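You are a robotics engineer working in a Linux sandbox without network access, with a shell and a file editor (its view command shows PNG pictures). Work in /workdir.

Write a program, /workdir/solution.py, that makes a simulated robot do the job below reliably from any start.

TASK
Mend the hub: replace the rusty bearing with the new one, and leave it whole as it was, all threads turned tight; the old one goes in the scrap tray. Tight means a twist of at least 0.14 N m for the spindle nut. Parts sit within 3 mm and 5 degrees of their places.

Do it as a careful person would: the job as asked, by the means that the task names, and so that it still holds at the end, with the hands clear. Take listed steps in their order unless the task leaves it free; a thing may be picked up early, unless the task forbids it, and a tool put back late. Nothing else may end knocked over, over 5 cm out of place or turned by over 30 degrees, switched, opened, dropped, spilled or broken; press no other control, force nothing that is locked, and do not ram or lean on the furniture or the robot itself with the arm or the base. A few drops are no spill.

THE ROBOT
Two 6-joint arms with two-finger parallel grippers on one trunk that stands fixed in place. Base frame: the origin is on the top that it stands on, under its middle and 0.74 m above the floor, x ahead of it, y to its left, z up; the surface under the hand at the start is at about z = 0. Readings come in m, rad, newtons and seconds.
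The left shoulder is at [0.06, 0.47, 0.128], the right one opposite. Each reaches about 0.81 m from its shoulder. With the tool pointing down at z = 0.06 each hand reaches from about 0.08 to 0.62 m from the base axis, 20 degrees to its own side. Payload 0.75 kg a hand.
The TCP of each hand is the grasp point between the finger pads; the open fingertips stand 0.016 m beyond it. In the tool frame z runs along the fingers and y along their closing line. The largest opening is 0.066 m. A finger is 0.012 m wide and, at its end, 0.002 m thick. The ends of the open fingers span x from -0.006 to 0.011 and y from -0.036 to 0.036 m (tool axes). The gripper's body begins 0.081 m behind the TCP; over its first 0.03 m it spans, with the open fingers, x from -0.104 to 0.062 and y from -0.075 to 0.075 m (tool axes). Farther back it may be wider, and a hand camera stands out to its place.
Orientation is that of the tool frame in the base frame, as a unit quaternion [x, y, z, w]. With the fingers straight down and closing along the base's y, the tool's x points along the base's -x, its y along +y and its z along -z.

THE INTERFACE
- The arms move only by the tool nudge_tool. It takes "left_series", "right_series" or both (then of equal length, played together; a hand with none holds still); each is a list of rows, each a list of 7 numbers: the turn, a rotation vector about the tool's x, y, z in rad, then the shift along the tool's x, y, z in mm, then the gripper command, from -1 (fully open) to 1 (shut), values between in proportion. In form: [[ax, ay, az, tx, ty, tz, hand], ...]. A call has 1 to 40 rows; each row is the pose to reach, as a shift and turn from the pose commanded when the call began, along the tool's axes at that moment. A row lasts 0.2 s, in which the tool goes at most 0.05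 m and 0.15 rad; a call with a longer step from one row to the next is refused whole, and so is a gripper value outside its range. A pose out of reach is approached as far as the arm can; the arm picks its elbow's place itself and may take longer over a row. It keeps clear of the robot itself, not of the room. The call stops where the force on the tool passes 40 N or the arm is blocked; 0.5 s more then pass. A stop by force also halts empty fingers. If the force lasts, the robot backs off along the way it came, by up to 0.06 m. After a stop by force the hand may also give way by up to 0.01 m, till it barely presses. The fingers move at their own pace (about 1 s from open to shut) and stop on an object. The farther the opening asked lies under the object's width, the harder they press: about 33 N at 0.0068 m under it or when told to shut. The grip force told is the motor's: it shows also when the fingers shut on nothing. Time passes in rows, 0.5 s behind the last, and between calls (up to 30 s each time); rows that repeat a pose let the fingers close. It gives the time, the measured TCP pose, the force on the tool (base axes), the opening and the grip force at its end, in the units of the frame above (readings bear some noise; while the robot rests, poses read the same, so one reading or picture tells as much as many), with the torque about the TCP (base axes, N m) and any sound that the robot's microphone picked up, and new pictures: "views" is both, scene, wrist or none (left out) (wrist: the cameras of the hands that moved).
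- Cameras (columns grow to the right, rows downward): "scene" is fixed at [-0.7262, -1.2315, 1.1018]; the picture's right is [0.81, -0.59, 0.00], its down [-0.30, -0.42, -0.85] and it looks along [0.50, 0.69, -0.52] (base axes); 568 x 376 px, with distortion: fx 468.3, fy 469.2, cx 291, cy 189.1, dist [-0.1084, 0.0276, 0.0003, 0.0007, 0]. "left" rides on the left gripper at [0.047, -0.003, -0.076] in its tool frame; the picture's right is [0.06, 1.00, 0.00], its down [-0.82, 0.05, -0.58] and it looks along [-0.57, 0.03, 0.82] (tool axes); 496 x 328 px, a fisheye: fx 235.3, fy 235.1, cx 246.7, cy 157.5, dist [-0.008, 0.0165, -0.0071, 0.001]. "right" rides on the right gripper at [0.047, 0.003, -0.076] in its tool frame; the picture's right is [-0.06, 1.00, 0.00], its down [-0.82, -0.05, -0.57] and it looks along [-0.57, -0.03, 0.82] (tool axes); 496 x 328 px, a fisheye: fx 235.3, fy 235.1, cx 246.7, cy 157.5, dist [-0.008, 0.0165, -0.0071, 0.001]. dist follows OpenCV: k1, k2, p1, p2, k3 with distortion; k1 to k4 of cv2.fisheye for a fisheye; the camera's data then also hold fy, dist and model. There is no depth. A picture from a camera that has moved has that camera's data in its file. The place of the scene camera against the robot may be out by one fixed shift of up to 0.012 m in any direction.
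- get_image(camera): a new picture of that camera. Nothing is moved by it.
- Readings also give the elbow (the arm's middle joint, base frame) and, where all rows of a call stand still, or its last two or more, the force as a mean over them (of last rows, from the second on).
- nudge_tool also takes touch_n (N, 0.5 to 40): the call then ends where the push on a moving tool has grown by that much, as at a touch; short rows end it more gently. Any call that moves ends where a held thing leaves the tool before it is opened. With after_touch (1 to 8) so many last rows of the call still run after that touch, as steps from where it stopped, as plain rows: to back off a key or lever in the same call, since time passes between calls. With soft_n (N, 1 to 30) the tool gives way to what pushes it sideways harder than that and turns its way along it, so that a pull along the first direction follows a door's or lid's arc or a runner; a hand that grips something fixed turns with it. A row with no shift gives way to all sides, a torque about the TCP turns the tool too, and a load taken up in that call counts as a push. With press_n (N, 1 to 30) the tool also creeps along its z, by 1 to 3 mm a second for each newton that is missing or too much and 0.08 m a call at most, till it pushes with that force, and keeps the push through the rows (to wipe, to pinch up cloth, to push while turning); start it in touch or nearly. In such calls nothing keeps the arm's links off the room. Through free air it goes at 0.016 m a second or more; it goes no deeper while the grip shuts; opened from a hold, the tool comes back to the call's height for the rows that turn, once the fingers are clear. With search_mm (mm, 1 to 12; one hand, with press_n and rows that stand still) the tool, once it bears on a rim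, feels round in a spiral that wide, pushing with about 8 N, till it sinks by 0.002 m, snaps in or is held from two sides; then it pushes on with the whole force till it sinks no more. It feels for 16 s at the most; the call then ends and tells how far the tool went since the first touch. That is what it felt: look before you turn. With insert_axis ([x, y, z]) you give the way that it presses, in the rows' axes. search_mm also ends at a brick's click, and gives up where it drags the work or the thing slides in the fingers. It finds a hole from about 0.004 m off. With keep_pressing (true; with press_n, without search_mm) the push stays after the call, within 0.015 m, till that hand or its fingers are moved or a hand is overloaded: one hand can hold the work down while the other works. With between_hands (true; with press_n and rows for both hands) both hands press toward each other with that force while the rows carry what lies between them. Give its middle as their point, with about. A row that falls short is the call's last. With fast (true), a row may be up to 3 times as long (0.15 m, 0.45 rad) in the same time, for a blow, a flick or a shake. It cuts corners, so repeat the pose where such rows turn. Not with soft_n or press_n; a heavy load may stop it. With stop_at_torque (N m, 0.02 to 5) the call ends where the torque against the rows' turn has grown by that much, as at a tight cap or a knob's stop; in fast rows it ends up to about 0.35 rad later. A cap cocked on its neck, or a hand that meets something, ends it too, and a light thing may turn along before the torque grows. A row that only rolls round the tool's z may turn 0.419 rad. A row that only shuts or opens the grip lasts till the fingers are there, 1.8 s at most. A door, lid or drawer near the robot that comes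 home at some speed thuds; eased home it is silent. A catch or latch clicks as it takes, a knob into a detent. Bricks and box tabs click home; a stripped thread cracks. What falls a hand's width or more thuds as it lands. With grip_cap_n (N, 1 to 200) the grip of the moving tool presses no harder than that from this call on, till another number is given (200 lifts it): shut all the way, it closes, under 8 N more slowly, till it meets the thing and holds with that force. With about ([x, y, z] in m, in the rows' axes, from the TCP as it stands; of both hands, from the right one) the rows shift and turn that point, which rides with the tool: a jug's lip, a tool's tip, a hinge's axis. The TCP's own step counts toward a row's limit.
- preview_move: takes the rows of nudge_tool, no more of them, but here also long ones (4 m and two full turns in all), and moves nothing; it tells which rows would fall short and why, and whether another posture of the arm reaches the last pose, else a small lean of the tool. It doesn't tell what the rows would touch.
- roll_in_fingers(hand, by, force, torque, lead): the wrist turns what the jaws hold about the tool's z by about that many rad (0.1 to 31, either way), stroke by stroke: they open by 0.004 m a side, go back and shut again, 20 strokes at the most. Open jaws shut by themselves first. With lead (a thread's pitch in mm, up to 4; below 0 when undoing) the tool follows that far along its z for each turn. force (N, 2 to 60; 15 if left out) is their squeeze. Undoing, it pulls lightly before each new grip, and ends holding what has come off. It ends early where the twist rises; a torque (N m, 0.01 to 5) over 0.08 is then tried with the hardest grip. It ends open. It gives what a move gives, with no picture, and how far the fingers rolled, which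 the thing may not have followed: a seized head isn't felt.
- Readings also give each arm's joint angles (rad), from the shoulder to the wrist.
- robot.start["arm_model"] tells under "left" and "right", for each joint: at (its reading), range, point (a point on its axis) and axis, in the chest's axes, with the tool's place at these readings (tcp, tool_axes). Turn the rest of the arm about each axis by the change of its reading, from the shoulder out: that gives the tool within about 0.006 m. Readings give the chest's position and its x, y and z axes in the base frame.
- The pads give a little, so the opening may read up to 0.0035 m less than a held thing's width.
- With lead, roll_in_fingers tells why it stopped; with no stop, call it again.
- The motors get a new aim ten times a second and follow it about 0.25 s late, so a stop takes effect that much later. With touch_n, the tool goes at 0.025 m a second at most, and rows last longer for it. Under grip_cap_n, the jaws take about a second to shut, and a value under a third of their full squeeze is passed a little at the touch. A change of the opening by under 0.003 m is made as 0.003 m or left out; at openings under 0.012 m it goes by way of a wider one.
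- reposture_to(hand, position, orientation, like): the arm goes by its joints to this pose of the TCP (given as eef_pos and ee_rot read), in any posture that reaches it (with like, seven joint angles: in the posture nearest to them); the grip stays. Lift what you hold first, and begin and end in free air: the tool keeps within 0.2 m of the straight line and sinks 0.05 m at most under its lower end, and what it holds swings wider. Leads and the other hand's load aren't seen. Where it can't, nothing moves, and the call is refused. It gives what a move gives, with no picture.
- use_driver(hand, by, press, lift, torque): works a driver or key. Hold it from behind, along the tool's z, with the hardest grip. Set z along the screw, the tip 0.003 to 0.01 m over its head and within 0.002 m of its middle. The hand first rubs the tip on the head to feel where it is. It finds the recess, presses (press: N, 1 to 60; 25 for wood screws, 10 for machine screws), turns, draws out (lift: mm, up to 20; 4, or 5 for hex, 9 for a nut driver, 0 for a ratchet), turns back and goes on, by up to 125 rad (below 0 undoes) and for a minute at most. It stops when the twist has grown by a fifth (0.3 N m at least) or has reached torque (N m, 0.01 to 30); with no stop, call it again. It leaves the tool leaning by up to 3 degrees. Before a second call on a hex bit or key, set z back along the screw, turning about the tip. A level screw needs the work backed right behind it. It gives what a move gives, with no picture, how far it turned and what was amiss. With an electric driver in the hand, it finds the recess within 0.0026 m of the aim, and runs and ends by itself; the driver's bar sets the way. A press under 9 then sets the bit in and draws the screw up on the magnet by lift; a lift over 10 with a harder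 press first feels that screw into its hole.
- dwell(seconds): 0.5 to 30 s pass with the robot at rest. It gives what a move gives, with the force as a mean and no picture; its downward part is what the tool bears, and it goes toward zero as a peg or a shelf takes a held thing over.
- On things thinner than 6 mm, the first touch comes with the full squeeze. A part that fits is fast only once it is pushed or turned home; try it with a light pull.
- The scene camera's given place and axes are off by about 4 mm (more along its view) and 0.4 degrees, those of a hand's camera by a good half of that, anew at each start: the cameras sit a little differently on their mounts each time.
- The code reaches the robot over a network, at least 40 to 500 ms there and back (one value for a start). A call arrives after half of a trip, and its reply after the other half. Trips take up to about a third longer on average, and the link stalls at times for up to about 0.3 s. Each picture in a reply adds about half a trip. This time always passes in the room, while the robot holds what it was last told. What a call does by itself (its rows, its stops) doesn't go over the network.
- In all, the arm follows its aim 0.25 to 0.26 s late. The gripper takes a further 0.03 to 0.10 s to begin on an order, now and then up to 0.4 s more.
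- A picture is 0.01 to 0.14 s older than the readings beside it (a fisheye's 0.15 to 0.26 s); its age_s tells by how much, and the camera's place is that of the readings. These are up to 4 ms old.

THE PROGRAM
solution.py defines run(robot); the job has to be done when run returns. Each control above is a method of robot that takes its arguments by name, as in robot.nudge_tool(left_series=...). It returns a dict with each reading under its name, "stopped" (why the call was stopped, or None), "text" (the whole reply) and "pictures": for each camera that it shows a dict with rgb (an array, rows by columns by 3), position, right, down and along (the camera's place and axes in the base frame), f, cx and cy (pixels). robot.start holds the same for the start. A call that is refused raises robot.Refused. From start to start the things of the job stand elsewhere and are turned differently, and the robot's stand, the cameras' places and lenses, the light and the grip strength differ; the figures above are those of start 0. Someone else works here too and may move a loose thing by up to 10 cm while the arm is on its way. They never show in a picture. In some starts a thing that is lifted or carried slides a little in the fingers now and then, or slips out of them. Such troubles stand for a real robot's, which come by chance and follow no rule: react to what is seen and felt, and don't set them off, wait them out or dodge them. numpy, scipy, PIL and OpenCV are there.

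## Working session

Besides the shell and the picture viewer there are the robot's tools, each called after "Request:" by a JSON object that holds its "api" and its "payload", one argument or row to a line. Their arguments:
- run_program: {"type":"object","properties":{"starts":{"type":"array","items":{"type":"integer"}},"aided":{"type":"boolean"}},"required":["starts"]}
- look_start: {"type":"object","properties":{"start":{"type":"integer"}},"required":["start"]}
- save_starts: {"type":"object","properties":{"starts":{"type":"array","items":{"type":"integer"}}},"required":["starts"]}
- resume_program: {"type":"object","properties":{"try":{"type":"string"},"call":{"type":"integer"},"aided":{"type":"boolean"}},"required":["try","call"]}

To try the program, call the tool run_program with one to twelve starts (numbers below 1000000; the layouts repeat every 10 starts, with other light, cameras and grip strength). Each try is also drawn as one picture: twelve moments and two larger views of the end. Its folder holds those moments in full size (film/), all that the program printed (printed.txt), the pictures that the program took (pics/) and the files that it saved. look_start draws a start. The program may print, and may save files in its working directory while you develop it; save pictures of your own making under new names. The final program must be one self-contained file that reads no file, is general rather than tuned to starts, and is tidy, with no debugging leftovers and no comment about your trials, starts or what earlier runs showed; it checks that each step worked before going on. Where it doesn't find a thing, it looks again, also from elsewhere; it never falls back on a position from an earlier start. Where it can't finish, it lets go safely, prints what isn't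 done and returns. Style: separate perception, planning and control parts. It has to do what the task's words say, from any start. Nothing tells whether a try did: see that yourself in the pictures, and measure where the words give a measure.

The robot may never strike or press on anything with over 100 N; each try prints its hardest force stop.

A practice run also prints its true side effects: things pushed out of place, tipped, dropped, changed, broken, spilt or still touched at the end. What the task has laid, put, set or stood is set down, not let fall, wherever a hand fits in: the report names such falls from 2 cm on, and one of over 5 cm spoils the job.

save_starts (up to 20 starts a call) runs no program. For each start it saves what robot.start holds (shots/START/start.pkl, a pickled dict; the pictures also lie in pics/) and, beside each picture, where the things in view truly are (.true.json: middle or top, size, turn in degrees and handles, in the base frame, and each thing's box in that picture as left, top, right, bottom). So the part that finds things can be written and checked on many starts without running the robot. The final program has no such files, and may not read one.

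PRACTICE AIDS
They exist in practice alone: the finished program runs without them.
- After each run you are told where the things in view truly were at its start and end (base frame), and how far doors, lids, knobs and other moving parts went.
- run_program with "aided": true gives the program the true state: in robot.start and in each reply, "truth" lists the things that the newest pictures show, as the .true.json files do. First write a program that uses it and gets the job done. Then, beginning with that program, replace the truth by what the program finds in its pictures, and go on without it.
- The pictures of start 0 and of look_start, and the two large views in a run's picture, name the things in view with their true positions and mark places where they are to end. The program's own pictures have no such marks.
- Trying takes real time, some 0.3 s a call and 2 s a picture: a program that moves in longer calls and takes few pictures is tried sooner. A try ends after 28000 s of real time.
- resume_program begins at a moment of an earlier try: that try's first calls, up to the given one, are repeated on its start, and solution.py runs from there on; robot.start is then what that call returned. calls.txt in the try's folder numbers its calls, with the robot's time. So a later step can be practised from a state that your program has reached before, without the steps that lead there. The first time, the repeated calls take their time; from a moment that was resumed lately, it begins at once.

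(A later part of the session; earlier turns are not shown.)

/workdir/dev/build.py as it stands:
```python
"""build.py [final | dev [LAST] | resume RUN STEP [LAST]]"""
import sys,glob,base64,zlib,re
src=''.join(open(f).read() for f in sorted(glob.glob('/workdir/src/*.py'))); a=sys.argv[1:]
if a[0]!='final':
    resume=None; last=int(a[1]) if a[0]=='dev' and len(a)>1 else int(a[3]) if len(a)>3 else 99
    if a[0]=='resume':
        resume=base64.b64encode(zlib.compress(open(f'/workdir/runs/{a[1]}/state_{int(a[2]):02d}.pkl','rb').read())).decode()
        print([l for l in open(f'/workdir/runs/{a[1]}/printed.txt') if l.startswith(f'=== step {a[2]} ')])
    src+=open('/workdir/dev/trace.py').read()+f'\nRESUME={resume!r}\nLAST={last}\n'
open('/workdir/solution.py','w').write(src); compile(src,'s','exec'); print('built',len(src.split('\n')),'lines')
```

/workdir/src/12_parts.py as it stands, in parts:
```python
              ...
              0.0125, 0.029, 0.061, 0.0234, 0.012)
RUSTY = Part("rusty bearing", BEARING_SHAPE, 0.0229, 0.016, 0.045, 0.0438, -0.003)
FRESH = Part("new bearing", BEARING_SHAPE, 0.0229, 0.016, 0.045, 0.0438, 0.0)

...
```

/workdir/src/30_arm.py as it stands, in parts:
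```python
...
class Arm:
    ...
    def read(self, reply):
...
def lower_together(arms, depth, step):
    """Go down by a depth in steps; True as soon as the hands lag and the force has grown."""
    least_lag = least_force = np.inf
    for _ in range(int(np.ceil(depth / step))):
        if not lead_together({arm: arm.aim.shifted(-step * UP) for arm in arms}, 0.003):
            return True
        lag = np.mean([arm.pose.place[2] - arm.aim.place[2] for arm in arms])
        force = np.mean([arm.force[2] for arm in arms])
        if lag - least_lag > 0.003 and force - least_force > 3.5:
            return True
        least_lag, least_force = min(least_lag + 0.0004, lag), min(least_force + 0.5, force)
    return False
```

```bash
cd /workdir && sed -n '/=== step 3/,/draw_up False/p' runs/036_start0/printed.txt | cut -c1-200 | awk '{print}' | head -230
```

```text
=== step 3 after call 164 time 318.6
 164  > remove_washer
 164   > pull_off left washer
 172    . settle n5  l [140.6  48.9 134.2] off[ 0.1 -0.4 -0.1] F[ 0. -1.  6.] Tz0.00 w0.0356
 173      .. l [140.3  49.  131. ] off[-0.2 -0.3 -0.3] F[ 1. -2.  5.] Tz-0.01 w0.0356
 174      .. l [140.3  48.9 128.1] off[-0.2 -0.4 -0.2] F[ 0. -1.  5.] Tz0.00 w0.0356
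 175      .. l [140.3  49.2 125. ] off[-0.2 -0.1 -0.3] F[ 2. -2.  7.] Tz-0.02 w0.0356
 176      .. l [140.8  48.9 123.5] off[ 0.3 -0.4  1.2] F[ 2. -2.  8.] Tz0.03 w0.0356
 177      .. l [140.9  48.6 123. ] off[ 0.4 -0.7  3.7] F[ 2. -6. 18.] Tz0.02 w0.0352
 177    . lower n5 True l [140.9  48.6 123. ] off[ 0.4 -0.7  3.7] F[ 2. -6. 18.] Tz0.02 w0.0352
 178    . ease n1  l [140.9  48.6 123. ] off[0. 0. 0.] F[ 0. -1.  1.] Tz-0.02 w0.0352
 179    . jaws n1  l [140.9  48.6 123. ] off[0. 0. 0.] F[ 1. -2.  1.] Tz-0.02 w0.0312
 179    > draw_up left
 180       .. l [140.8  49.  125.3] off[-0.1  0.4 -1.7] F[ 0. -1. -7.] Tz0.00 w0.0312
 181       .. l [140.7  48.5 129.2] off[-0.2 -0.1 -1.8] F[ 0. -0. -7.] Tz-0.04 w0.0312
 182       .. l [140.6  48.3 133.4] off[-0.3 -0.3 -1.6] F[ 0. -0. -7.] Tz0.02 w0.0312
 183       .. l [140.5  48.2 137. ] off[-0.4 -0.4 -2. ] F[ 1.  1. -8.] Tz0.00 w0.0312
 184    < draw_up True
 184    > gauge left
 185     ~ fit pic 185 P([139.9  53.1 133.4] tilt 0.3 yaw -0 s0.52) indle washer d[-0.1  2.1  0.9] t0 y-90.0
 185   > park left washer
 185    > set_down left [230.0, 250.0, 0.0]
 190     . settle n2  l [233.1 253.   35.3] off[ 0.5 -0.   0.9] F[ 1. -2.  6.] Tz0.00 w0.0312
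 191       .. l [233.  253.   31.4] off[ 0.4 -0.   1. ] F[ 2. -1.  7.] Tz-0.05 w0.0312
 192       .. l [232.9 252.9  27.7] off[ 0.3 -0.1  1.3] F[ 0. -1.  6.] Tz-0.06 w0.0312
 193       .. l [232.6 253.   23.8] off[ 0.  -0.   1.4] F[ 0. -1.  6.] Tz-0.03 w0.0312
 194       .. l [232.2 253.   19.3] off[-0.4 -0.   0.9] F[ 1. -1.  5.] Tz-0.06 w0.0312
 195       .. l [232.5 252.9  16.1] off[-0.1 -0.1  1.7] F[ 0. -0. 14.] Tz-0.08 w0.0312
 196       .. l [232.7 252.6  16. ] off[ 0.1 -0.4  5.6] F[-1.  3. 32.] Tz-0.16 w0.0312
 196     . lower n6 True l [232.7 252.6  16. ] off[ 0.1 -0.4  5.6] F[-1.  3. 32.] Tz-0.16 w0.0312
 196     > let_go left
 197      . ease n1  l [232.8 252.6  16.2] off[0.1 0.  0.2] F[ 2. -2. -1.] Tz0.11 w0.0312
 198      . jaws n1  l [233.3 252.9  16.3] off[0.6 0.3 0.3] F[ 2. -1. -1.] Tz0.03 w0.0472
 199     < let_go P([230.3 249.6  -0.2] tilt 0.5 yaw 132 s0.52)
 199    < set_down P([230.3 249.6  -0.2] tilt 0.5 yaw 132 s0.52)
=== step 4 after call 199 time 383.2
 199  > remove_hub
 199   > stand_by left
 201   > map_bench
 201    > survey
 203     > stand_by left
 207     > stand_by right
 209     ~ find_tray pic 209 P([ 52.9 259.3   0. ] tilt 0.0 yaw 76 s1.22) 
 209    < survey (   )
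 209    > spotted (   ) new bearing
 209     ~ find_loose pic 209 P([  2.8 -38.6   0.2] tilt 0.0 yaw -0 s0.28) 
 209     ~ find_loose pic 209 P([ 78.2 189.1  -0.5] tilt 0.0 yaw -0 s0.28) 
 209     ~ find_loose pic 209 P([ 153.4 -190.     0.4] tilt 0.0 yaw 0 s0.68) new bearing d[2.4 0.  0.4] t0 y143.0
 209     ~ find_loose pic 209 P([ 140.1 -188.9    0.4] tilt 0.0 yaw -0 s0.51) new bearing d[-10.9   1.1   0.4] t0 y143.0
 209    < spotted P([ 153.4 -190.     0. ] tilt 0.0 yaw 0 s0.00)
 209    > plan_hub
 209   > lift_hub
 209    > grip_hub P([139.9  51.9  40. ] tilt 0.0 yaw -45 s0.00)
 212     . settle n3  l [104.4  94.6 166.4] off[-0.3  1.3  0.4] F[ 1. -1.  6.] Tz-0.10 w0.0660
 213     ~ fit_hub pic 213 P([141.3  54.1  39.1] tilt 0.4 yaw -44 s0.63) our-stud hub d[ 1.3  3.1 -0.9] t0 y-90.0
 216     . settle n3  r [177.7  11.4 166.7] off[0.8 0.2 0.6] F[-0.  1.  5.] Tz0.08 w0.0660
 217     ~ fit_hub pic 217 P([137.9  52.4  39.8] tilt 0.2 yaw -44 s0.60) our-stud hub d[-2.1  1.4 -0.2] t0 y-90.0
 218     . settle n1  l [105.   92.8 118.6] off[-0.5 -1.3 -1.7] F[-1. -0.  6.] Tz-0.20 w0.0236
 219     ~ fit_hub pic 219 P([143.4  54.5  39.8] tilt 0.8 yaw -42 s0.59) our-stud hub d[ 3.4  3.5 -0.2] t0 y-90.0
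 220     . settle n1  r [176.8  11.  121.1] off[ 0.7 -1.   0.4] F[0. 2. 5.] Tz0.09 w0.0244
 221     ~ fit_hub pic 221 P([136.2  52.2  40.7] tilt 0.3 yaw -43 s0.50) our-stud hub d[-3.8  1.2  0.7] t0 y-90.0
 225     . settle n4  l [106.9  93.8  91.1] off[ 0.3  0.3 -0.3] F[ 0. -0.  6.] Tz-0.17 w0.0236
 226     . settle n1  r [175.1  12.4  91.6] off[ 0.2  0.  -0. ] F[1. 1. 6.] Tz0.06 w0.0244
 227     . jaws n1  l [107.7  94.   90.5] off[ 1.1  0.5 -0.9] F[ 1. -0.  6.] Tz-0.07 w0.0110
 228     . jaws n1  r [173.7  12.3  89.9] off[-1.2 -0.1 -1.7] F[-1. -3.  4.] Tz-0.03 w0.0110
 228    < grip_hub {left:[-1.3, -0.8, 0.7] right:[1.2, 0.1, 1.7]}
 229    . carry n1  l [108.   95.4  92.2] off[ 0.3  1.4 -8.3] F[  1.  -6. -15.] Tz0.03 w0.0110 r [170.9  10.4  91.1] off[-2.8 -1.9 -8.8] F[  2.   8. -12.] Tz0.04 w0.0110
 230    . carry n1  l [107.4  96.  112.5] off[  0.2   3.1 -11.3] F[  2.  -4. -17.] Tz0.08 w0.0110 r [172.6  11.2 109.8] off[ -4.1  -2.7 -13.9] F[ -1.   2. -14.] Tz0.11 w0.0110
 231    . carry n1  l [107.3  94.8 141.3] off[  0.4   3.1 -10.5] F[  2.  -1. -16.] Tz0.10 w0.0110 r [175.   11.1 138.2] off[ -3.4  -3.1 -15.6] F[ -2.   1. -15.] Tz0.08 w0.0110
 232    . carry n1  l [106.   94.2 164.3] off[ -0.4   2.3 -11.7] F[  2.   0. -14.] Tz0.09 w0.0110 r [177.6  12.4 162.6] off[ -0.4  -2.  -17.9] F[  1.   1. -15.] Tz0.15 w0.0110
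 233    . carry n1  l [104.2  93.  192.2] off[ -2.7  -0.1 -10. ] F[ -1.  -4. -13.] Tz-0.07 w0.0110 r [176.3  10.8 191.3] off[  1.   -2.1 -16.5] F[  3.   3. -16.] Tz-0.07 w0.0110
 234    . carry n1  l [152.4  19.2 193.8] off[-2.4  0.8 -6.7] F[ -5.  12. -11.] Tz-0.06 w0.0110 r [220.5 -65.2 193.7] off[  0.4  -0.5 -12.7] F[ 9. 16. -6.] Tz0.16 w0.0110
 235    . carry n1  l [199.1 -56.6 120. ] off[-0.   0.8 -7.2] F[-5. 13. -5.] Tz-0.24 w0.0110 r [ 261.1 -140.   122.5] off[ -3.3   0.5 -10.1] F[ 0.  5. -7.] Tz0.14 w0.0110
 237    . carry n2  l [200.7 -57.9  73. ] off[ 5.1  3.1 -8.4] F[ 1.  8. -4.] Tz-0.11 w0.0110 r [ 262.9 -138.1   76.2] off[-4.   1.4 -2.8] F[-3.  3.  0.] Tz0.30 w0.0112
 238      .. l [200.6 -58.8  69.8] off[ 5.   2.2 -7.6] F[ 3. -3. -0.] Tz-0.17 w0.0110 r [ 262.7 -138.2   72.4] off[-4.2  1.3 -2.6] F[-3.  2. -2.] Tz0.31 w0.0112
 239      .. l [200.  -59.   65.4] off[ 4.4  2.  -8. ] F[ 4. -3. -0.] Tz-0.15 w0.0110 r [ 262.4 -138.4   68.2] off[-4.5  1.1 -2.8] F[-3.  2. -0.] Tz0.29 w0.0112
 240      .. l [200.8 -59.5  61.5] off[ 5.2  1.5 -7.9] F[ 3.  2. -2.] Tz-0.06 w0.0110 r [ 262.9 -138.5   64.6] off[-4.   1.  -2.4] F[-2.  3. -2.] Tz0.34 w0.0112
 241      .. l [200.9 -59.1  57.7] off[ 5.3  1.9 -7.7] F[ 5. -5. -1.] Tz-0.18 w0.0110 r [ 263.1 -138.    60.8] off[-3.8  1.5 -2.2] F[-2.  4. -1.] Tz0.31 w0.0112
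 242      .. l [201.  -58.7  53.8] off[ 5.4  2.3 -7.6] F[ 5. -5.  1.] Tz-0.17 w0.0110 r [ 262.9 -137.5   56.7] off[-4.   2.  -2.3] F[-4.  3. -0.] Tz0.30 w0.0112
 243      .. l [200.7 -59.6  52.1] off[ 5.1  1.4 -5.3] F[ 4. -2.  2.] Tz-0.17 w0.0110 r [ 263.7 -136.7   53.6] off[-3.2  2.8 -1.4] F[-4.  2.  2.] Tz0.21 w0.0112
 244      .. l [200.8 -60.6  52.4] off[ 5.2  0.4 -1. ] F[ 5. -2.  6.] Tz-0.10 w0.0110 r [ 264.3 -136.8   52.3] off[-2.6  2.7  1.3] F[-2. -1.  8.] Tz0.24 w0.0112
 245      .. l [200.3 -61.6  51.9] off[ 4.7 -0.6  2.5] F[ 6. -2. 11.] Tz-0.09 w0.0110 r [ 264.9 -135.8   52.4] off[-2.   3.7  5.4] F[-3. -2. 12.] Tz0.27 w0.0112
 245    > release_hub
 247     . jaws n1  l [200.3 -61.7  52. ] off[ 0.  -0.1  0.1] F[-1.  4. -1.] Tz0.11 w0.0240
 248     . jaws n1  r [ 265.2 -135.2   53. ] off[0.3 0.6 0.6] F[-1.  0. -2.] Tz0.09 w0.0242
 250    > stand_by left right
=== step 5 after call 252 time 488.9
 252  > remove_spacer
 252   > calibrate_on_fixture left
 256    . settle n1  l [140.7  49.2 159.8] off[ 0.3 -0.2 -0.2] F[  3. -14.   3.] Tz-0.06 w0.0656
 257    ~ fit_fixture pic 257 P([139.7  52.1  -0.8] tilt 0.3 yaw 1 s0.69) 
 258    . settle n1  l [140.1  49.9 160.9] off[-0.4  0.4  0.9] F[-1.  6. -0.] Tz-0.01 w0.0656
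 259    ~ fit_fixture pic 259 P([140.4  51.8   0.1] tilt 0.1 yaw 2 s0.68) 
 259   > pull_off left spacer
 262    . settle n3  l [140.3  49.  111.7] off[-0.6 -0.5 -0.1] F[-1. -2.  6.] Tz0.02 w0.0516
 264    . settle n2  l [140.1  49.8  87.8] off[-0.3  0.  -1.3] F[-0. -2.  5.] Tz-0.01 w0.0516
 265    . jaws n1  l [140.3  49.5  86.7] off[-0.1 -0.3 -2.4] F[-2.  7.  2.] Tz0.01 w0.0236
 265    > draw_up left
 266       .. l [140.9  49.5  89.1] off[ 0.6  0.  -1.6] F[-0.  0. -8.] Tz0.00 w0.0236
 267       .. l [140.7  49.7  92.5] off[ 0.4  0.2 -2.2] F[ 0. -1. -9.] Tz0.00 w0.0236
 268       .. l [140.6  49.8  97.6] off[ 0.3  0.3 -1.1] F[ 1. -1. -9.] Tz0.00 w0.0236
 269       .. l [140.6  49.9 101.5] off[ 0.3  0.4 -1.2] F[ 1. -1. -9.] Tz0.04 w0.0236
 270    < draw_up True
 270    > gauge left
 271     ~ fit pic 271 P([139.6  52.5 132. ] tilt 0.4 yaw -0 s0.60) aring spacer d[-0.4  1.5 -1. ] t0 y-90.0
 271   > park left spacer
 271    > set_down left [200.0, 310.0, 0.0]
 276     . settle n2  l [201.9 307.4  44.4] off[ 1.1 -0.7  0.4] F[ 0. -2.  7.] Tz-0.07 w0.0236
 277       .. l [202.1 307.8  40.4] off[ 1.3 -0.3  0.4] F[-0. -0.  6.] Tz-0.02 w0.0236
 278       .. l [202.6 307.9  37. ] off[ 1.8 -0.2  1. ] F[ 0. -2.  7.] Tz-0.05 w0.0236
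 279       .. l [202.7 307.6  33.1] off[ 1.9 -0.5  1.1] F[1. 0. 6.] Tz-0.10 w0.0236
 280       .. l [202.1 307.4  29. ] off[ 1.3 -0.7  1. ] F[2. 0. 6.] Tz-0.08 w0.0236
 281       .. l [202.1 307.4  25.1] off[ 1.3 -0.7  1.1] F[-1.  0. 15.] Tz-0.07 w0.0234
 282       .. l [202.5 306.6  24. ] off[ 1.7 -1.5  4. ] F[-2.  2. 22.] Tz-0.04 w0.0234
 283       .. l [203.1 305.8  21.4] off[ 2.3 -2.3  5.4] F[-3.  3. 26.] Tz-0.03 w0.0234
 283     . lower n7 True l [203.1 305.8  21.4] off[ 2.3 -2.3  5.4] F[-3.  3. 26.] Tz-0.03 w0.0234
 283     > let_go left
 284      . ease n1  l [203.2 305.8  21.5] off[0.1 0.  0.1] F[-4.  4. -2.] Tz0.11 w0.0234
 285      . jaws n1  l [203.3 305.8  21.7] off[0.2 0.  0.3] F[-5.  4. -2.] Tz0.06 w0.0394
 286     < let_go P([202.7 307.4  -4.5] tilt 1.7 yaw 16 s0.60)
 286    < set_down P([202.7 307.4  -4.5] tilt 1.7 yaw 16 s0.60)
=== step 6 after call 286 time 551.0
 286  > scrap_rusty
 286   > calibrate_on_fixture left
 290    . settle n1  l [140.5  49.9 160.1] off[0.1 0.4 0.1] F[-4. 13. -4.] Tz0.01 w0.0660
 291    ~ fit_fixture pic 291 P([139.8  52.1  -0.1] tilt 0.1 yaw 91 s0.68) 
 296    . settle n5  l [142.2  49.  161.4] off[ 1.7 -0.6  2.1] F[ 1. -3.  5.] Tz0.00 w0.0660
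 297    ~ fit_fixture pic 297 P([140.   52.1   0.2] tilt 0.0 yaw 1 s0.70) 
 297   > pull_off left rusty bearing
 300    . settle n3  l [140.6  49.1  82. ] off[ 0.3 -0.3 -1.4] F[ 1. -2.  5.] Tz0.00 w0.0660
 301    . settle n1  l [140.6  49.6  58.5] off[0.2 0.1 0.5] F[ 1. -2.  5.] Tz-0.05 w0.0660
 302    . jaws n1  l [141.1  49.8  57.7] off[ 0.7  0.3 -0.3] F[-1.  9.  2.] Tz-0.01 w0.0442
 302    > draw_up left
 303       .. l [141.1  49.8  57.8] off[ 0.   0.  -3.9] F[  2.  -7. -20.] Tz-0.01 w0.0442
 304       .. l [141.1  49.8  57.8] off[ 0.   0.  -7.9] F[  1.  -0. -29.] Tz0.09 w0.0442
 305       .. l [141.1  49.8  57.9] off[  0.    0.  -11.8] F[ -0.   2. -38.] Tz0.08 w0.0442
 306     !! stopped in row 3 (left hand): the force on the tool passed its limit at 49 N (the readings are from after the stop); the commanded pose is now the measured one stopped in row 3 (left hand)
 306       .. l [141.1  49.8  57.9] off[0. 0. 0.] F[ 1. -4.  4.] Tz0.00 w0.0442
 306    < draw_up False
```

```bash
cd /workdir && ls runs/036_start0/pics | tr '\n' ' '; cat dev/mont.py; grep -n "" runs/026_start0/printed.txt | cut -c1-200 | tail -30; grep -n "" runs/027_start0/printed.txt | cut -c1-200 | head -40
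```

```text
000_left.json 000_left.png 000_right.json 000_right.png 000_scene.json 000_scene.png 005_left.json 005_left.png 012_left.json 012_left.png 015_left.json 015_left.png 020_right.json 020_right.png 024_right.json 024_right.png 028_left.json 028_left.png 031_left.json 031_left.png 033_right.json 033_right.png 036_right.json 036_right.png 044_left.json 044_left.png 047_left.json 047_left.png 062_left.json 062_left.png 085_left.json 085_left.png 184_left.json 184_left.png 222_left.json 222_left.png 242_left.json 242_left.png 244_left.json 244_left.png 246_right.json 246_right.png 249_right.json 249_right.png 253_left.json 253_left.png 257_right.json 257_right.png 260_left.json 260_left.png 262_right.json 262_right.png 301_left.json 301_left.png 303_left.json 303_left.png 316_left.json 316_left.png 337_left.json 337_left.png 343_left.json 343_left.png import sys, cv2, numpy as np, os
def mont(files, out, cols=3, scale=1., rot=False, crop=None):
    ims=[]
    for f in files:
        im=cv2.imread(f) if isinstance(f,str) else f
        if crop: im=im[crop[1]:crop[3],crop[0]:crop[2]]
        if rot: im=im[::-1,::-1]
        im=cv2.resize(im,None,fx=scale,fy=scale,interpolation=cv2.INTER_CUBIC)
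        if isinstance(f,str): cv2.putText(im,os.path.basename(f)[:-4],(3,14),0,0.5,(0,255,255),1)
        ims.append(im)
    h=max(i.shape[0] for i in ims); w=max(i.shape[1] for i in ims)
    ims=[cv2.copyMakeBorder(i,0,h-i.shape[0],0,w-i.shape[1],0) for i in ims]
    while len(ims)%cols: ims.append(ims[0]*0)
    cv2.imwrite(out,np.vstack([np.hstack(ims[i:i+cols]) for i in range(0,len(ims),cols)]))
if __name__=='__main__':
    import argparse
    a=argparse.ArgumentParser(); a.add_argument('files',nargs='+'); a.add_argument('-o',default='/workdir/tmp/m.png'); a.add_argument('-c',type=int,default=3); a.add_argument('-s',type=float,default=1); a.add_argument('-r',action='store_true'); a.add_argument('--crop',type=int,nargs=4)
    a=a.parse_args(); mont(a.files,a.o,a.c,a.s,a.r,a.crop)
1:grip [0.1376 0.0517 0.0584] F [-3.3  9.6  0.1] Tz 0.05 w 0.0438 stops so far: 1, the hardest at 43 N
2:[0.14, 0.05, 0.053] tilt 0
3: l p [0.1373 0.0519 0.0594] err [ -0.3   0.2 -10.6] [0.5 0.3 0.5] F [  0.5   2.2 -27. ] T [-0.52 -0.23  0.11] w 0.0434 32.9 stops so far: 1, the hardest at 43 N
4:[0.14, 0.05, 0.054] tilt 0
5: l p [0.1384 0.0528 0.1048] err [0.8 1.1 4.8] [ 0.3 -0.  -0.2] F [ 0.7 -0.3 -9.4] T [-0.36 -0.03  0.06] w 0.0428 32.6 stops so far: 1, the hardest at 43 N
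6:[0.141, 0.05, 0.098] tilt 1
7: l p [0.1378 0.0517 0.1409] err [0.2 0.  0.9] [-0.   0.  -0.2] F [ 0.3 -0.4 -7.7] T [-0.36 -0.14 -0.04] w 0.0428 33.3 stops so far: 1, the hardest at 43 N
8:[0.141, 0.049, 0.134] tilt 1
9:off [0, 0] [0.1377 0.0512 0.1426] [0.141, 0.048, 0.136] tilt 1
10:    end 0.102 [0.1388 0.0521 0.1011] [ 0.8 -3.3  4. ] [0.142, 0.049, 0.094] tilt 1
11:off [0.002, 0] [0.1394 0.0516 0.1435] [0.143, 0.049, 0.137] tilt 1
12:    end 0.102 [0.1405 0.0515 0.1022] [ 0.9 -2.3  5.1] [0.143, 0.049, 0.096] tilt 1
13:off [0.004, 0] [0.1423 0.052  0.1419] [0.145, 0.049, 0.135] tilt 1
14:    end 0.102 [0.1414 0.0523 0.1013] [-2.4  3.2  1.3] [0.144, 0.049, 0.095] tilt 1
15:off [0, 0.002] [0.1378 0.0544 0.142 ] [0.141, 0.051, 0.136] tilt 1
16:    end 0.102 [0.1373 0.0537 0.1022] [ 0.6 -1.9  4.3] [0.14, 0.051, 0.095] tilt 1
17:off [0, -0.003] [0.1361 0.049  0.141 ] [0.139, 0.046, 0.134] tilt 1
18:    end 0.102 [0.1373 0.0487 0.101 ] [-0.9 -0.3  5.6] [0.14, 0.046, 0.094] tilt 1
19:off [0.006, 0] [0.1444 0.0524 0.142 ] [0.147, 0.049, 0.136] tilt 1
20:    end 0.102 [0.1386 0.0505 0.1013] [-18.6  -4.2   8.2] [0.141, 0.048, 0.102] tilt 23
1:cmd 2 [0.1378 0.0516 0.0582] [-2.7 12.7 -2.2] 0.0438
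2:cmd 4 [0.1378 0.0516 0.0582] [-1.5  9.6 -4.4] 0.0438
3:cmd 6 [0.1378 0.0516 0.0583] [-1.1  9.4 -8.3] 0.0436
4:cmd 8 [0.1377 0.0516 0.0583] [ -1.8   7.7 -11.6] 0.0436
5:cmd 10 [0.1377 0.0515 0.0583] [ -1.3   7.9 -14.9] 0.0436
6:cmd 12 [0.1377 0.0514 0.0583] [ -2.1   4.7 -17.6] 0.0436
7:cmd 14 [0.1376 0.0514 0.0584] [ -0.8   6.1 -20.3] 0.0436
8:cmd 16 [0.1376 0.0514 0.0584] [ -1.7   5.9 -23. ] 0.0436
9:cmd 18 [0.1376 0.0514 0.0585] [ -0.7   4.7 -25.6] 0.0436
10:cmd 20 [0.1375 0.0514 0.0585] [ -0.6   4.1 -27.3] 0.0436
11:cmd 22 [0.1374 0.0516 0.059 ] [  0.2   4.3 -29.8] 0.0436
12:cmd 24 [0.1374 0.0517 0.0592] [ -0.5   2.7 -30.8] 0.0436
13:cmd 26 [0.1372 0.0517 0.0596] [ -0.1   1.1 -31.7] 0.0436
14:cmd 28 [0.1369 0.0523 0.0603] [ -0.3   1.6 -33.7] 0.0434
15:cmd 30 [0.1374 0.0529 0.0696] [ 0.  -1.7 -9.8] 0.0428
16:cmd 32 [0.1373 0.053  0.071 ] [ 0.4 -2.  -8.9] 0.0428
17:[0.141, 0.048, 0.088] tilt 3
18:cmd -2 [0.1377 0.0521 0.0789] [ 1.1 -3.1 -3.9] 0.0428
19:cmd -4 [0.1378 0.0512 0.0791] [-0.5 -2.7 -2.1] 0.0428
20:cmd -6 [0.1382 0.05   0.0794] [ 1.4 -5.8 -0.4] 0.0428
21:cmd -8 [0.1383 0.049  0.0792] [ 1.4 -7.1  1.4] 0.0428
22:cmd -10 [0.1384 0.049  0.079 ] [ 0.5 -4.4  3.1] 0.0428
23:cmd -12 [0.1383 0.0489 0.0784] [ 0.2 -3.7  3.6] 0.0428
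24:cmd -14 [0.1383 0.0487 0.0768] [ 0.4 -1.5  4.1] 0.0428
25:cmd -16 [0.1383 0.0487 0.0765] [ 0.4 -1.8  7.1] 0.0428
26:cmd -18 [0.1385 0.0489 0.0757] [-0.2 -2.2 11.3] 0.0428
27:cmd -20 [0.1385 0.0489 0.0757] [-1.1 -1.8 14.9] 0.0428
28:cmd -22 [0.1385 0.0489 0.0757] [ 0.4  1.3 15.1] 0.0428
29:cmd -24 [0.1385 0.0485 0.0751] [-0.3 -2.2 18.1] 0.0428
30:cmd -26 [0.1387 0.0483 0.0742] [ 0.8  0.3 16.9] 0.0428
31:cmd -28 [0.1388 0.0481 0.0738] [-0.3  2.6 18.7] 0.0428
32:cmd -30 [0.1388 0.0479 0.0734] [-0.1  3.8 19.3] 0.0428
33:cmd -32 [0.139  0.0474 0.0729] [-0.5  3.9 18. ] 0.0428
34:cmd -34 [0.1395 0.0467 0.0716] [-1.4  3.2 19.1] 0.0428
35:cmd -36 [0.1394 0.0466 0.0711] [-1.3  6.1 19.7] 0.0428
36:cmd -38 [0.1395 0.0463 0.0701] [-1.1  7.  21. ] 0.0428
37:cmd -40 [0.1396 0.0462 0.0698] [-2.   8.8 21.6] 0.0428
38:cmd -42 [0.1401 0.0473 0.0611] [-0.4 10.3 17.3] 0.0402
39:cmd -44 [0.1401 0.0473 0.061 ] [-0.4  7.5 21.4] 0.0402
40:cmd -46 [0.1401 0.0473 0.061 ] [-0.1  7.4 25.5] 0.0402
```

```bash
cd /workdir
python3 - <<'E'
s=open('src/12_parts.py').read()
s=s.replace('0.045, 0.0438, -0.003)','0.045, 0.0428, 0.0045)').replace('0.045, 0.0438, 0.0)','0.045, 0.0428, 0.0045)')
open('src/12_parts.py','w').write(s)
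s=open('src/30_arm.py').read()
s=s.replace("""        if lag - least_lag > 0.003 and force - least_force > 3.5:
""","""        if force - least_force > 3.5 and lag - least_lag > 0.003 or force > max(least_force + 5.5, 11.5):
""")
open('src/30_arm.py','w').write(s)
E
python3 dev/build.py resume 036_start0 6; grep "=== step" runs/036_start3/printed.txt
```

```text
['=== step 6 after call 286 time 551.0\n']
built 1597 lines
=== step 0 after call 0 time 0.0
=== step 1 after call 28 time 56.4
=== step 2 after call 61 time 130.0
=== step 3 after call 164 time 341.7
=== step 4 after call 195 time 399.0
=== step 5 after call 248 time 510.6
=== step 6 after call 282 time 577.2
```

Request:
{"api": "resume_program", "payload": {
  "try": "runs/036_start0",
  "call": 286,
  "aided": true
}}

```text
start 0: the program ran to its end; ended at 1270 s after 391 calls; force stops 0; side effects: none; picture: runs/037_start0/film.png
truly, at the start (base frame, m): new bearing middle [0.151, -0.19, 0.008], turned 143.0 degrees; four-stud hub middle [0.14, 0.05, 0.076], turned -90.0 degrees; red grease cap middle [0.14, 0.05, 0.125], turned -90.0 degrees; scrap tray top [0.054, 0.26, 0.004], turned -103.0 degrees; hub leaflet middle [0.447, 0.123, 0.133], turned -99.0 degrees; scrap tray middle [0.054, 0.26, 0.014], turned -103.0 degrees
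truly, at the end (base frame, m): four-stud hub middle [0.14, 0.05, 0.076], turned -88.0 degrees; small outer bearing middle [0.14, 0.05, 0.098], turned -89.0 degrees; red grease cap middle [0.14, 0.05, 0.125], turned -94.0 degrees; rusty bearing middle [0.056, 0.257, 0.012], turned -120.0 degrees; scrap tray top [0.054, 0.26, 0.004], turned -103.0 degrees; scrap tray middle [0.054, 0.26, 0.014], turned -103.0 degrees; hub leaflet middle [0.447, 0.123, 0.133], turned -99.0 degrees
646    . settle n2  l [223.  167.4  28.5] off[0.6 0.4 0.6] F[ 1. -1.  6.] Tz0.04 w0.0658
 647    . jaws n1  l [223.5 167.9  27.4] off[ 1.1  0.9 -0.5] F[-3.  4.  4.] Tz-0.01 w0.0428
 648   > bring_over left 0.13
 652    . settle n1  l [140.7  49.6 157.9] off[ 0.4 -0.6  1.5] F[ 0. -1.  6.] Tz-0.06 w0.0426
 652    > gauge left
 653     ~ fit pic 653 P([140.6  51.7 131.1] tilt 0.3 yaw 12 s0.65) d grease cap d[0.6 2.7 0.6] t1 y-91.0
 654    . settle n1  l [140.5  49.7 156.6] off[ 0.4 -0.1 -0.2] F[ 1. -2.  6.] Tz-0.03 w0.0426
 655     .. l [140.3  49.7 154.2] off[ 0.2 -0.1  0.4] F[ 0. -2.  5.] Tz-0.04 w0.0426
 656     .. l [139.9  50.2 150.1] off[-0.2  0.4 -0.7] F[ 2. -2.  5.] Tz-0.01 w0.0426
 657     .. l [139.9  50.2 147.6] off[-0.2  0.4 -0.2] F[ 1. -1.  5.] Tz-0.05 w0.0426
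 658     .. l [140.1  50.4 145.1] off[0.  0.6 0.3] F[ 2. -2.  5.] Tz-0.04 w0.0426
 659     .. l [140.   50.3 141.8] off[-0.1  0.5  0. ] F[ 1. -1.  6.] Tz-0.04 w0.0426
 660     .. l [139.9  50.3 138. ] off[-0.2  0.5 -0.8] F[ 0. -2.  6.] Tz-0.04 w0.0426
 661     .. l [139.7  50.6 135.9] off[-0.4  0.8  0.1] F[ 2. -1.  8.] Tz-0.04 w0.0426
 662     .. l [139.7  50.4 135.6] off[-0.4  0.6  2.8] F[ 2. -4. 16.] Tz-0.05 w0.0426
 662   . lower n8 True l [139.7  50.4 135.6] off[-0.4  0.6  2.8] F[ 2. -4. 16.] Tz-0.05 w0.0426
 662   > press_home left
 663      .. l [139.8  50.3 135.5] off[-0.3  0.5  4.7] F[ 2. -5. 20.] Tz-0.01 w0.0426
 664    !! None heard: snap
 664      .. l [140.   50.9 134.5] off[-0.1  1.1  5.7] F[ 1. -1. 20.] Tz-0.02 w0.0424
 665      .. l [140.   50.8 134.4] off[-0.1  1.   7.6] F[ 1. -1. 22.] Tz-0.03 w0.0424
 666      .. l [140.1  50.6 134.4] off[0.  0.8 9.6] F[ 2. -1. 24.] Tz-0.02 w0.0424
 667      .. l [140.2  50.7 134.3] off[ 0.1  0.9 11.5] F[ 0. -1. 23.] Tz-0.01 w0.0424
 668      .. l [140.2  50.5 134.3] off[ 0.1  0.7 13.5] F[ 1. -0. 29.] Tz0.03 w0.0424
 669      .. l [140.2  50.3 134.1] off[ 0.1  0.5 15.3] F[ 0.  0. 29.] Tz0.02 w0.0424
 670      .. l [140.3  50.2 133.9] off[ 0.2  0.4 17.1] F[ 2.  2. 33.] Tz0.03 w0.0424
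 671      .. l [140.5  50.1 133.6] off[ 0.4  0.3 18.8] F[-1.  4. 33.] Tz0.03 w0.0424
 672      .. l [140.4  49.6 132.9] off[ 0.3 -0.2 20.1] F[ 1.  3. 37.] Tz-0.03 w0.0424
 672   > let_go left
 673    . ease n1  l [140.5  49.7 133.1] off[0.1 0.1 0.2] F[ 1. -0.  1.] Tz0.03 w0.0424
 674    . jaws n1  l [141.1  49.9 133. ] off[0.7 0.3 0.1] F[ 2. -0. -0.] Tz-0.04 w0.0584
 675   < let_go P([140.7  50.9 106.2] tilt 2.0 yaw 13 s0.65)
 675   > stand_by left
=== finished
```

```bash
cd /workdir && cut -c1-190 runs/037_start0/printed.txt | sed -n '/=== step 7/,/=== step 10/p' | head -190
```

```text
=== step 7 after call 322 time 616.7
 322  > fit_fresh
 322   > calibrate_on_fixture right
 322    > stand_by left
 331    . settle n4  r [140.3  53.8 160.4] off[-0.  -0.6  0.4] F[ 4. 25.  5.] Tz0.00 w0.0660
 332    ~ fit_fixture pic 332 P([145.1  50.3   5.2] tilt 0.7 yaw -0 s0.70) 
 335    . settle n3  r [140.6  54.6 161. ] off[ 0.1 -0.3  1. ] F[ 2. 14.  2.] Tz0.03 w0.0660
 336    ~ fit_fixture pic 336 P([139.4  52.3   0.2] tilt 0.1 yaw 89 s0.71) 
 336   > pick_up right new bearing
 341    . settle n2  r [ 155.7 -186.9   77.1] off[0.9 1.  0.1] F[0. 1. 5.] Tz-0.01 w0.0660
 342    ~ fit pic 342 P([ 151.9 -188.    -0.5] tilt 0.2 yaw -0 s0.63) new bearing d[ 0.9  2.  -0.5] t0 y143.0
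 343    . settle n1  r [ 154.7 -185.9   41.3] off[ 1.4  0.1 -0.2] F[ 1. -0.  5.] Tz-0.05 w0.0660
 344    ~ fit pic 344 P([ 151.5 -187.9   -0.9] tilt 0.1 yaw -0 s0.65) new bearing d[ 0.5  2.1 -0.9] t0 y143.0
 345    . settle n1  r [ 152.8 -186.5   19.2] off[-0.1 -0.6 -0.4] F[1. 1. 5.] Tz-0.08 w0.0660
 346    . jaws n1  r [ 152.7 -187.    18.6] off[-0.2 -1.1 -1. ] F[-2. -4.  6.] Tz0.02 w0.0438
 347   > bring_over right 0.132
 351    . settle n1  r [138.9  54.3 150.7] off[-1.3  1.  -0.8] F[ 4. 25.  4.] Tz0.03 w0.0438
 351    > gauge right
 352     ~ fit pic 352 P([138.8  53.3 131.8] tilt 0.6 yaw 25 s0.59) new bearing d[ 0.8  2.3 -1.2] t1 y170.0
 357    . settle n5  r [139.6  52.2 147.9] off[-0.5 -0.8 -3. ] F[ 3. 21.  4.] Tz-0.01 w0.0438
 362   . settle n5  r [140.5  52.9  87.6] off[ 0.2 -0.2  0.8] F[0. 2. 4.] Tz0.04 w0.0438
 362   > slide_down right 0.053
 363      .. r [140.5  52.3  83.3] off[ 0.2 -0.8 -0.5] F[1. 3. 4.] Tz0.00 w0.0438
 364      .. r [140.2  52.6  81.1] off[-0.1 -0.5  0.3] F[0. 1. 4.] Tz0.02 w0.0438
 365      .. r [140.5  53.   78.4] off[ 0.2 -0.1  0.6] F[1. 3. 4.] Tz0.02 w0.0438
 366      .. r [140.9  52.8  74.9] off[ 0.6 -0.3  0.1] F[-1. -4.  2.] Tz0.03 w0.0438
 367      .. r [140.9  52.9  74.9] off[ 0.6 -0.2  3.1] F[ 0. -4.  4.] Tz0.00 w0.0438
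 368      .. r [140.8  53.2  70.8] off[0.5 0.1 2. ] F[1. 4. 5.] Tz-0.03 w0.0438
 369      .. r [140.5  53.1  68.2] off[ 0.2 -0.   2.4] F[1. 4. 4.] Tz-0.03 w0.0438
 370      .. r [140.6  53.4  64.4] off[0.3 0.3 1.6] F[0. 5. 5.] Tz-0.01 w0.0438
 371      .. r [140.8  53.5  63.1] off[0.5 0.4 3.3] F[ 0. -2.  6.] Tz0.02 w0.0438
 372      .. r [140.8  53.5  62.8] off[0.5 0.4 6. ] F[ 1. 10. 16.] Tz0.03 w0.0438
 372    . lower n10 True r [140.8  53.5  62.8] off[0.5 0.4 6. ] F[ 1. 10. 16.] Tz0.03 w0.0438
 372   > press_home right
 373      .. r [140.8  53.4  62.8] off[0.5 0.3 8. ] F[ 2. 10. 18.] Tz0.03 w0.0438
 374      .. r [140.7  53.5  62.5] off[0.4 0.4 9.7] F[ 0.  6. 18.] Tz0.01 w0.0438
 375      .. r [140.8  53.9  62.2] off[ 0.5  0.8 11.4] F[ 1.  3. 19.] Tz-0.01 w0.0438
 376      .. r [140.9  54.2  61.5] off[ 0.6  1.1 12.7] F[ 1.  4. 19.] Tz0.03 w0.0440
 377      .. r [140.8  54.5  60.1] off[ 0.5  1.4 13.3] F[ 1.  6. 19.] Tz-0.03 w0.0440
 378      .. r [140.8  54.6  59.7] off[ 0.5  1.5 14.9] F[ 1.  3. 19.] Tz0.01 w0.0440
 379      .. r [140.7  54.9  58.8] off[ 0.4  1.8 16. ] F[-1.  1. 21.] Tz0.03 w0.0440
 380      .. r [140.7  54.9  58.8] off[ 0.4  1.8 18. ] F[-1. -6. 20.] Tz0.04 w0.0440
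 381      .. r [140.7  54.9  58.8] off[ 0.4  1.8 20. ] F[ 0.  2. 26.] Tz0.06 w0.0440
 382      .. r [140.7  54.9  58.8] off[ 0.4  1.8 22. ] F[-1. -6. 26.] Tz0.04 w0.0440
 383      .. r [140.7  54.9  58.8] off[ 0.4  1.8 24. ] F[-0.  1. 29.] Tz0.04 w0.0440
 384      .. r [140.7  54.9  58.8] off[ 0.4  1.8 26. ] F[ 0.  1. 33.] Tz0.06 w0.0440
 385      .. r [140.7  54.9  58.8] off[ 0.4  1.8 28. ] F[ 0. -1. 34.] Tz0.08 w0.0440
 386      .. r [140.6  54.9  58.8] off[ 0.3  1.8 30. ] F[-0. -2. 36.] Tz0.09 w0.0440
 386   > let_go right
 387    . ease n1  r [141.   56.8  51.9] off[ 0.4  1.9 -6.9] F[ 3. 19. -8.] Tz-0.04 w0.0442
 388    . jaws n1  r [140.6  54.2  52. ] off[ 0.  -0.7 -6.8] F[ 1. 10. -3.] Tz-0.03 w0.0602
 389   < let_go P([141.   56.4  33. ] tilt 2.3 yaw 25 s0.59)
=== step 8 after call 389 time 626.5
 389  > fit_spacer
 389   > fit_ring spacer
 389    > pick_up left spacer
 391     . settle n2  l [203.6 305.4  84.9] off[-0.2 -0.2 -0.9] F[-1. -1.  6.] Tz-0.03 w0.0660
 392     ~ fit pic 392 P([201.4 307.4  -2.8] tilt 0.1 yaw -0 s0.78) aring spacer d[-1.6 -2.6 -2.8] t0 y-79.0
 393     . settle n1  l [202.  306.8  52.9] off[-0.5  1.7  0.7] F[ 0. -0.  7.] Tz-0.05 w0.0660
 394     ~ fit pic 394 P([201.8 307.9  -2.2] tilt 0.3 yaw -0 s0.67) aring spacer d[-1.2 -2.1 -2.2] t0 y-79.0
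 395     . settle n1  l [203.6 305.5  25.3] off[ 0.6 -0.2 -0.5] F[ 0. -2.  7.] Tz-0.07 w0.0510
 396     . jaws n1  l [202.9 305.3  24.3] off[-0.1 -0.4 -1.5] F[-0.  1.  9.] Tz-0.03 w0.0234
 397    > bring_over left 0.13
 397     > stand_by right
 403     . settle n1  l [140.1  49.  156.9] off[-0.4 -0.2  0.4] F[  4. -16.   2.] Tz0.03 w0.0234
 403     > gauge left
 404      ~ fit pic 404 P([139.9  51.9 130.7] tilt 0.2 yaw -15 s0.60) aring spacer d[-0.1  0.9 -1.3] t1 y-94.0
 409     . settle n5  l [139.7  47.8 156.9] off[-0.6 -1.5  0.9] F[ 0. -1.  5.] Tz-0.06 w0.0234
 409    > slide_down left 0.061
 410       .. l [139.4  48.2 154.3] off[-0.9 -1.1  1.3] F[-0. -2.  4.] Tz0.04 w0.0234
 411       .. l [139.9  47.4 151. ] off[-0.4 -1.9  1. ] F[ 0. -2.  4.] Tz0.03 w0.0234
 412       .. l [139.1  48.1 147.1] off[-1.2 -1.2  0.1] F[1. 2. 3.] Tz0.02 w0.0234
 413       .. l [139.9  48.1 145.5] off[-0.4 -1.2  1.5] F[ 1. -2.  5.] Tz-0.01 w0.0234
 414       .. l [139.8  48.1 141.9] off[-0.5 -1.2  0.9] F[-0. -2.  5.] Tz-0.01 w0.0234
 415       .. l [139.9  48.1 138.2] off[-0.4 -1.2  0.2] F[ 1. -2.  6.] Tz0.03 w0.0234
 416       .. l [140.1  47.9 135.7] off[-0.2 -1.4  0.7] F[ 0. -2.  5.] Tz0.01 w0.0234
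 417       .. l [140.1  48.4 132.4] off[-0.2 -0.9  0.4] F[ 1. -2.  5.] Tz0.01 w0.0234
 418       .. l [140.2  48.2 130. ] off[-0.1 -1.1  1. ] F[ 1. -1.  6.] Tz0.03 w0.0234
 419       .. l [140.3  48.1 126.6] off[-0.  -1.2  0.6] F[ 0. -1.  6.] Tz-0.02 w0.0234
 420       .. l [140.5  47.8 124. ] off[ 0.2 -1.5  1. ] F[ 1. -1.  6.] Tz0.01 w0.0234
 421       .. l [140.6  48.  120.5] off[ 0.3 -1.3  0.5] F[ 0. -1.  4.] Tz-0.03 w0.0234
 422       .. l [140.6  48.2 117.2] off[ 0.3 -1.1  0.2] F[ 2. -2.  5.] Tz-0.01 w0.0234
 423       .. l [140.6  48.  114.6] off[ 0.3 -1.3  0.6] F[ 1. -2.  5.] Tz0.00 w0.0232
 424       .. l [140.6  48.5 111.7] off[ 0.3 -0.8  0.7] F[ 0. -1.  5.] Tz-0.01 w0.0232
 425       .. l [140.7  48.2 108.6] off[ 0.4 -1.1  0.6] F[ 0. -1.  6.] Tz-0.01 w0.0232
 426       .. l [140.6  48.  106. ] off[ 0.3 -1.3  1. ] F[ 1. -2.  5.] Tz-0.03 w0.0232
 427       .. l [140.9  48.8 102.7] off[ 0.6 -0.5  0.7] F[ 1. -3.  6.] Tz-0.03 w0.0232
 428       .. l [140.8  48.3  99.4] off[ 0.5 -1.   0.4] F[ 1. -1.  5.] Tz-0.06 w0.0232
 429       .. l [140.9  48.1  97.2] off[ 0.6 -1.2  1.2] F[ 2. -2.  4.] Tz-0.01 w0.0232
 430       .. l [140.7  48.1  94. ] off[ 0.4 -1.2  1. ] F[ 2. -2.  6.] Tz-0.03 w0.0232
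 431       .. l [141.3  47.9  90.4] off[ 1.  -1.4  0.4] F[ 1. -1.  5.] Tz0.01 w0.0232
 432       .. l [141.   48.1  87.6] off[ 0.7 -1.2  0.6] F[ 0. -1.  5.] Tz0.02 w0.0232
 433       .. l [141.3  47.9  86.5] off[ 1.  -1.4  2.5] F[ 1. -1. 14.] Tz-0.01 w0.0232
 433     . lower n24 True l [141.3  47.9  86.5] off[ 1.  -1.4  2.5] F[ 1. -1. 14.] Tz-0.01 w0.0232
 433    > let_go left 0.016
 434     . ease n1  l [141.2  48.   86.8] off[-0.1  0.1  0.3] F[-2. 11. -4.] Tz0.03 w0.0232
 435     . jaws n1  l [141.2  47.8  87. ] off[-0.1 -0.1  0.5] F[-1.  7. -3.] Tz0.01 w0.0392
 436    < let_go P([140.9  51.   60.6] tilt 0.1 yaw -15 s0.60)
=== step 9 after call 436 time 835.9
 436  > refit_hub
 436   > grip_hub P([231.8 -99.9   0. ] tilt 0.0 yaw -45 s0.00)
 436    > stand_by left
 440    . settle n2  l [197.  -59.6 127.9] off[ 0.4 -1.   1.9] F[ 0. -2.  6.] Tz-0.14 w0.0660
 441    ~ fit_hub pic 441 P([236.4 -98.1   1.2] tilt 0.7 yaw -40 s0.63) our-stud hub d[3.4 3.9 1.2] t0 y-85.0
 443    . settle n2  r [ 268.4 -141.6  126.4] off[-0.6 -0.4  0.4] F[ 2. -0.  5.] Tz0.12 w0.0660
 444    ~ fit_hub pic 444 P([ 224.6 -100.3    1.7] tilt 0.9 yaw -37 s0.59) our-stud hub d[-8.4  1.7  1.7] t0 y-85.0
 445    . settle n1  l [198.5 -61.4  82.3] off[-0.3 -0.  -0.5] F[ 0. -3.  5.] Tz-0.15 w0.0244
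 446    ~ fit_hub pic 446 P([238.3 -98.5   1.3] tilt 0.7 yaw -40 s0.59) our-stud hub d[5.3 3.5 1.3] t0 y-85.0
 447    . settle n1  r [ 268.9 -136.9   81.7] off[ 0.9 -0.3 -0.3] F[1. 0. 5.] Tz0.15 w0.0236
 448    ~ fit_hub pic 448 P([223.5 -99.5   2.8] tilt 1.0 yaw -39 s0.51) our-stud hub d[-9.5  2.5  2.8] t0 y-85.0
 453    . settle n5  l [201.2 -62.5  52.3] off[ 1.5 -0.9 -0.4] F[ 1. -3.  6.] Tz-0.16 w0.0244
 456    . settle n3  r [ 265.6 -136.6   52.2] off[ 0.3  0.3 -1. ] F[1. 1. 6.] Tz0.13 w0.0236
 457    . jaws n1  l [200.7 -61.9  50.6] off[ 1.  -0.3 -2.1] F[-3.  8.  4.] Tz0.18 w0.0110
 458    . jaws n1  r [ 265.3 -137.1   51.5] off[ 0.  -0.2 -1.7] F[-1. -3.  5.] Tz-0.05 w0.0114
 458   < grip_hub {left:[-0.7, 0.3, 2.2] right:[0.2, -0.1, 1.4]}
 459   . carry n1  l [199.5 -60.5  52.8] off[-1.2  1.4 -9.8] F[  1.  -4. -12.] Tz0.02 w0.0110 r [ 261.8 -139.4   53.1] off[ -3.5  -2.3 -10.4] F[  1.   1. -17.] Tz-0.17 w0.0112
 460   . carry n1  l [200.4 -60.1  84.1] off[ -1.    2.6 -11.3] F[  0.  -2. -13.] Tz0.14 w0.0110 r [ 265.1 -139.6   84.1] off[ -4.2  -4.2 -12.8] F[  0.   2. -18.] Tz-0.12 w0.0112
 461   . carry n1  l [200.7 -59.7 118.6] off[ -0.1   2.9 -11.7] F[ -0.   1. -12.] Tz0.14 w0.0110 r [ 267.9 -139.5  118.5] off[ -2.   -5.3 -14.5] F[  2.   1. -18.] Tz-0.04 w0.0112
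 462   . carry n1  l [152.1  14.3 191.8] off[-2.   1.5 -8.9] F[  3. -13.  -6.] Tz0.13 w0.0110 r [226.4 -64.9 192.8] off[  3.4  -5.9 -11.9] F[ -4. -14. -12.] Tz-0.03 w0.0112
 463   . carry n1  l [105.1  94.7 188.4] off[-2.7  2.  -9.6] F[  2. -12.  -3.] Tz-0.21 w0.0110 r [178.6  12.5 191. ] off[  6.   -4.5 -11.2] F[ -0. -16. -12.] Tz-0.05 w0.0110
 466   . carry n3  l [104.8  94.9 179.1] off[-5.6  4.2 -8.2] F[-5. 10. -9.] Tz-0.23 w0.0110 r [174.6   9.  178.4] off[  1.9  -3.8 -15.4] F[  3.   1. -14.] Tz-0.08 w0.0110
 468   . carry n2  l [107.7  95.4 160.1] off[-1.2  4.3 -4.6] F[-2.  6. -2.] Tz-0.08 w0.0110 r [177.4  10.7 161.2] off[  3.7  -4.6 -12.5] F[ 3. -2. -2.] Tz0.22 w0.0110
 470   . carry n2  l [105.7  94.2 128.2] off[-1.   3.4 -5.2] F[-0.  3.  1.] Tz-0.14 w0.0110 r [174.1  10.3 129.4] off[  0.2  -6.6 -12.5] F[ -4. -16.  -8.] Tz0.24 w0.0110
 471     .. l [105.5  94.6 125.3] off[-1.2  3.8 -4.1] F[-1.  2.  0.] Tz-0.21 w0.0110 r [174.5  11.4 127.2] off[  0.6  -5.5 -10.7] F[ 1. -1. -2.] Tz0.20 w0.0110
 472     .. l [106.   94.4 121.1] off[-0.7  3.6 -4.3] F[-1.  3.  1.] Tz-0.20 w0.0110 r [174.8  11.5 122.7] off[  0.9  -5.4 -11.2] F[ 1. -2. -1.] Tz0.23 w0.0110
 473     .. l [105.6  94.5 117.2] off[-1.1  3.7 -4.2] F[-0.  0. -0.] Tz-0.15 w0.0110 r [174.6  12.1 118.6] off[  0.7  -4.8 -11.3] F[-0. -5. -3.] Tz0.09 w0.0110
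 474     .. l [105.8  94.5 112.6] off[-0.9  3.7 -4.8] F[-0.  2.  2.] Tz-0.16 w0.0110 r [174.8  12.1 114.7] off[  0.9  -4.8 -11.2] F[ 2. -2. -1.] Tz0.16 w0.0110
 475     .. l [106.   94.6 109. ] off[-0.7  3.8 -4.4] F[0. 1. 1.] Tz-0.16 w0.0110 r [174.7  12.1 111.1] off[  0.8  -4.8 -10.8] F[ 1. -4. -3.] Tz0.23 w0.0110
 476     .. l [106.1  94.5 105.4] off[-0.6  3.7 -4. ] F[1. 2. 1.] Tz-0.19 w0.0110 r [174.5  12.2 107.3] off[  0.6  -4.7 -10.6] F[ 0. -2. -1.] Tz0.20 w0.0110
 477     .. l [105.9  94.1 101.8] off[-0.8  3.3 -3.6] F[1. 0. 0.] Tz-0.22 w0.0110 r [173.9  11.6 103.8] off[  0.   -5.3 -10.1] F[ 2.  0. -1.] Tz0.18 w0.0110
 478     .. l [106.4  94.6  97.1] off[-0.3  3.8 -4.3] F[0. 0. 1.] Tz-0.22 w0.0110 r [174.3  12.   99.2] off[  0.4  -4.9 -10.7] F[ 1. -0. -1.] Tz0.18 w0.0110
 479     .. l [106.6  94.7  94.1] off[-0.1  3.9 -3.3] F[ 0. -1.  0.] Tz-0.23 w0.0110 r [174.   12.1  96.1] off[ 0.1 -4.8 -9.8] F[ 0. -1.  0.] Tz0.17 w0.0110
 480     .. l [106.6  94.4  89.7] off[-0.1  3.6 -3.7] F[1. 1. 3.] Tz-0.16 w0.0110 r [173.8  11.7  91.4] off[ -0.1  -5.2 -10.5] F[ 2. -2.  2.] Tz0.18 w0.0110
 481     .. l [106.6  93.5  89.6] off[-0.1  2.7  0.2] F[1. 3. 9.] Tz-0.13 w0.0110 r [174.5  12.2  91. ] off[ 0.6 -4.7 -6.9] F[ 2. -1.  5.] Tz0.20 w0.0112
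 482     .. l [105.7  92.   89.5] off[-1.   1.2  4.1] F[ 0.  6. 14.] Tz-0.13 w0.0110 r [175.7  13.5  91. ] off[ 1.8 -3.4 -2.9] F[ 3. -0.  5.] Tz0.20 w0.0112
 482   > release_hub
 484    . jaws n1  l [106.8  92.1  89.4] off[ 1.1  0.1 -0.1] F[ 0. -6. -2.] Tz0.03 w0.0240
 485    . jaws n1  r [175.5  13.5  90.8] off[-0.2  0.  -0.2] F[ 1.  4. -0.] Tz0.04 w0.0242
 487   > stand_by left right
=== step 10 after call 489 time 944.1
```

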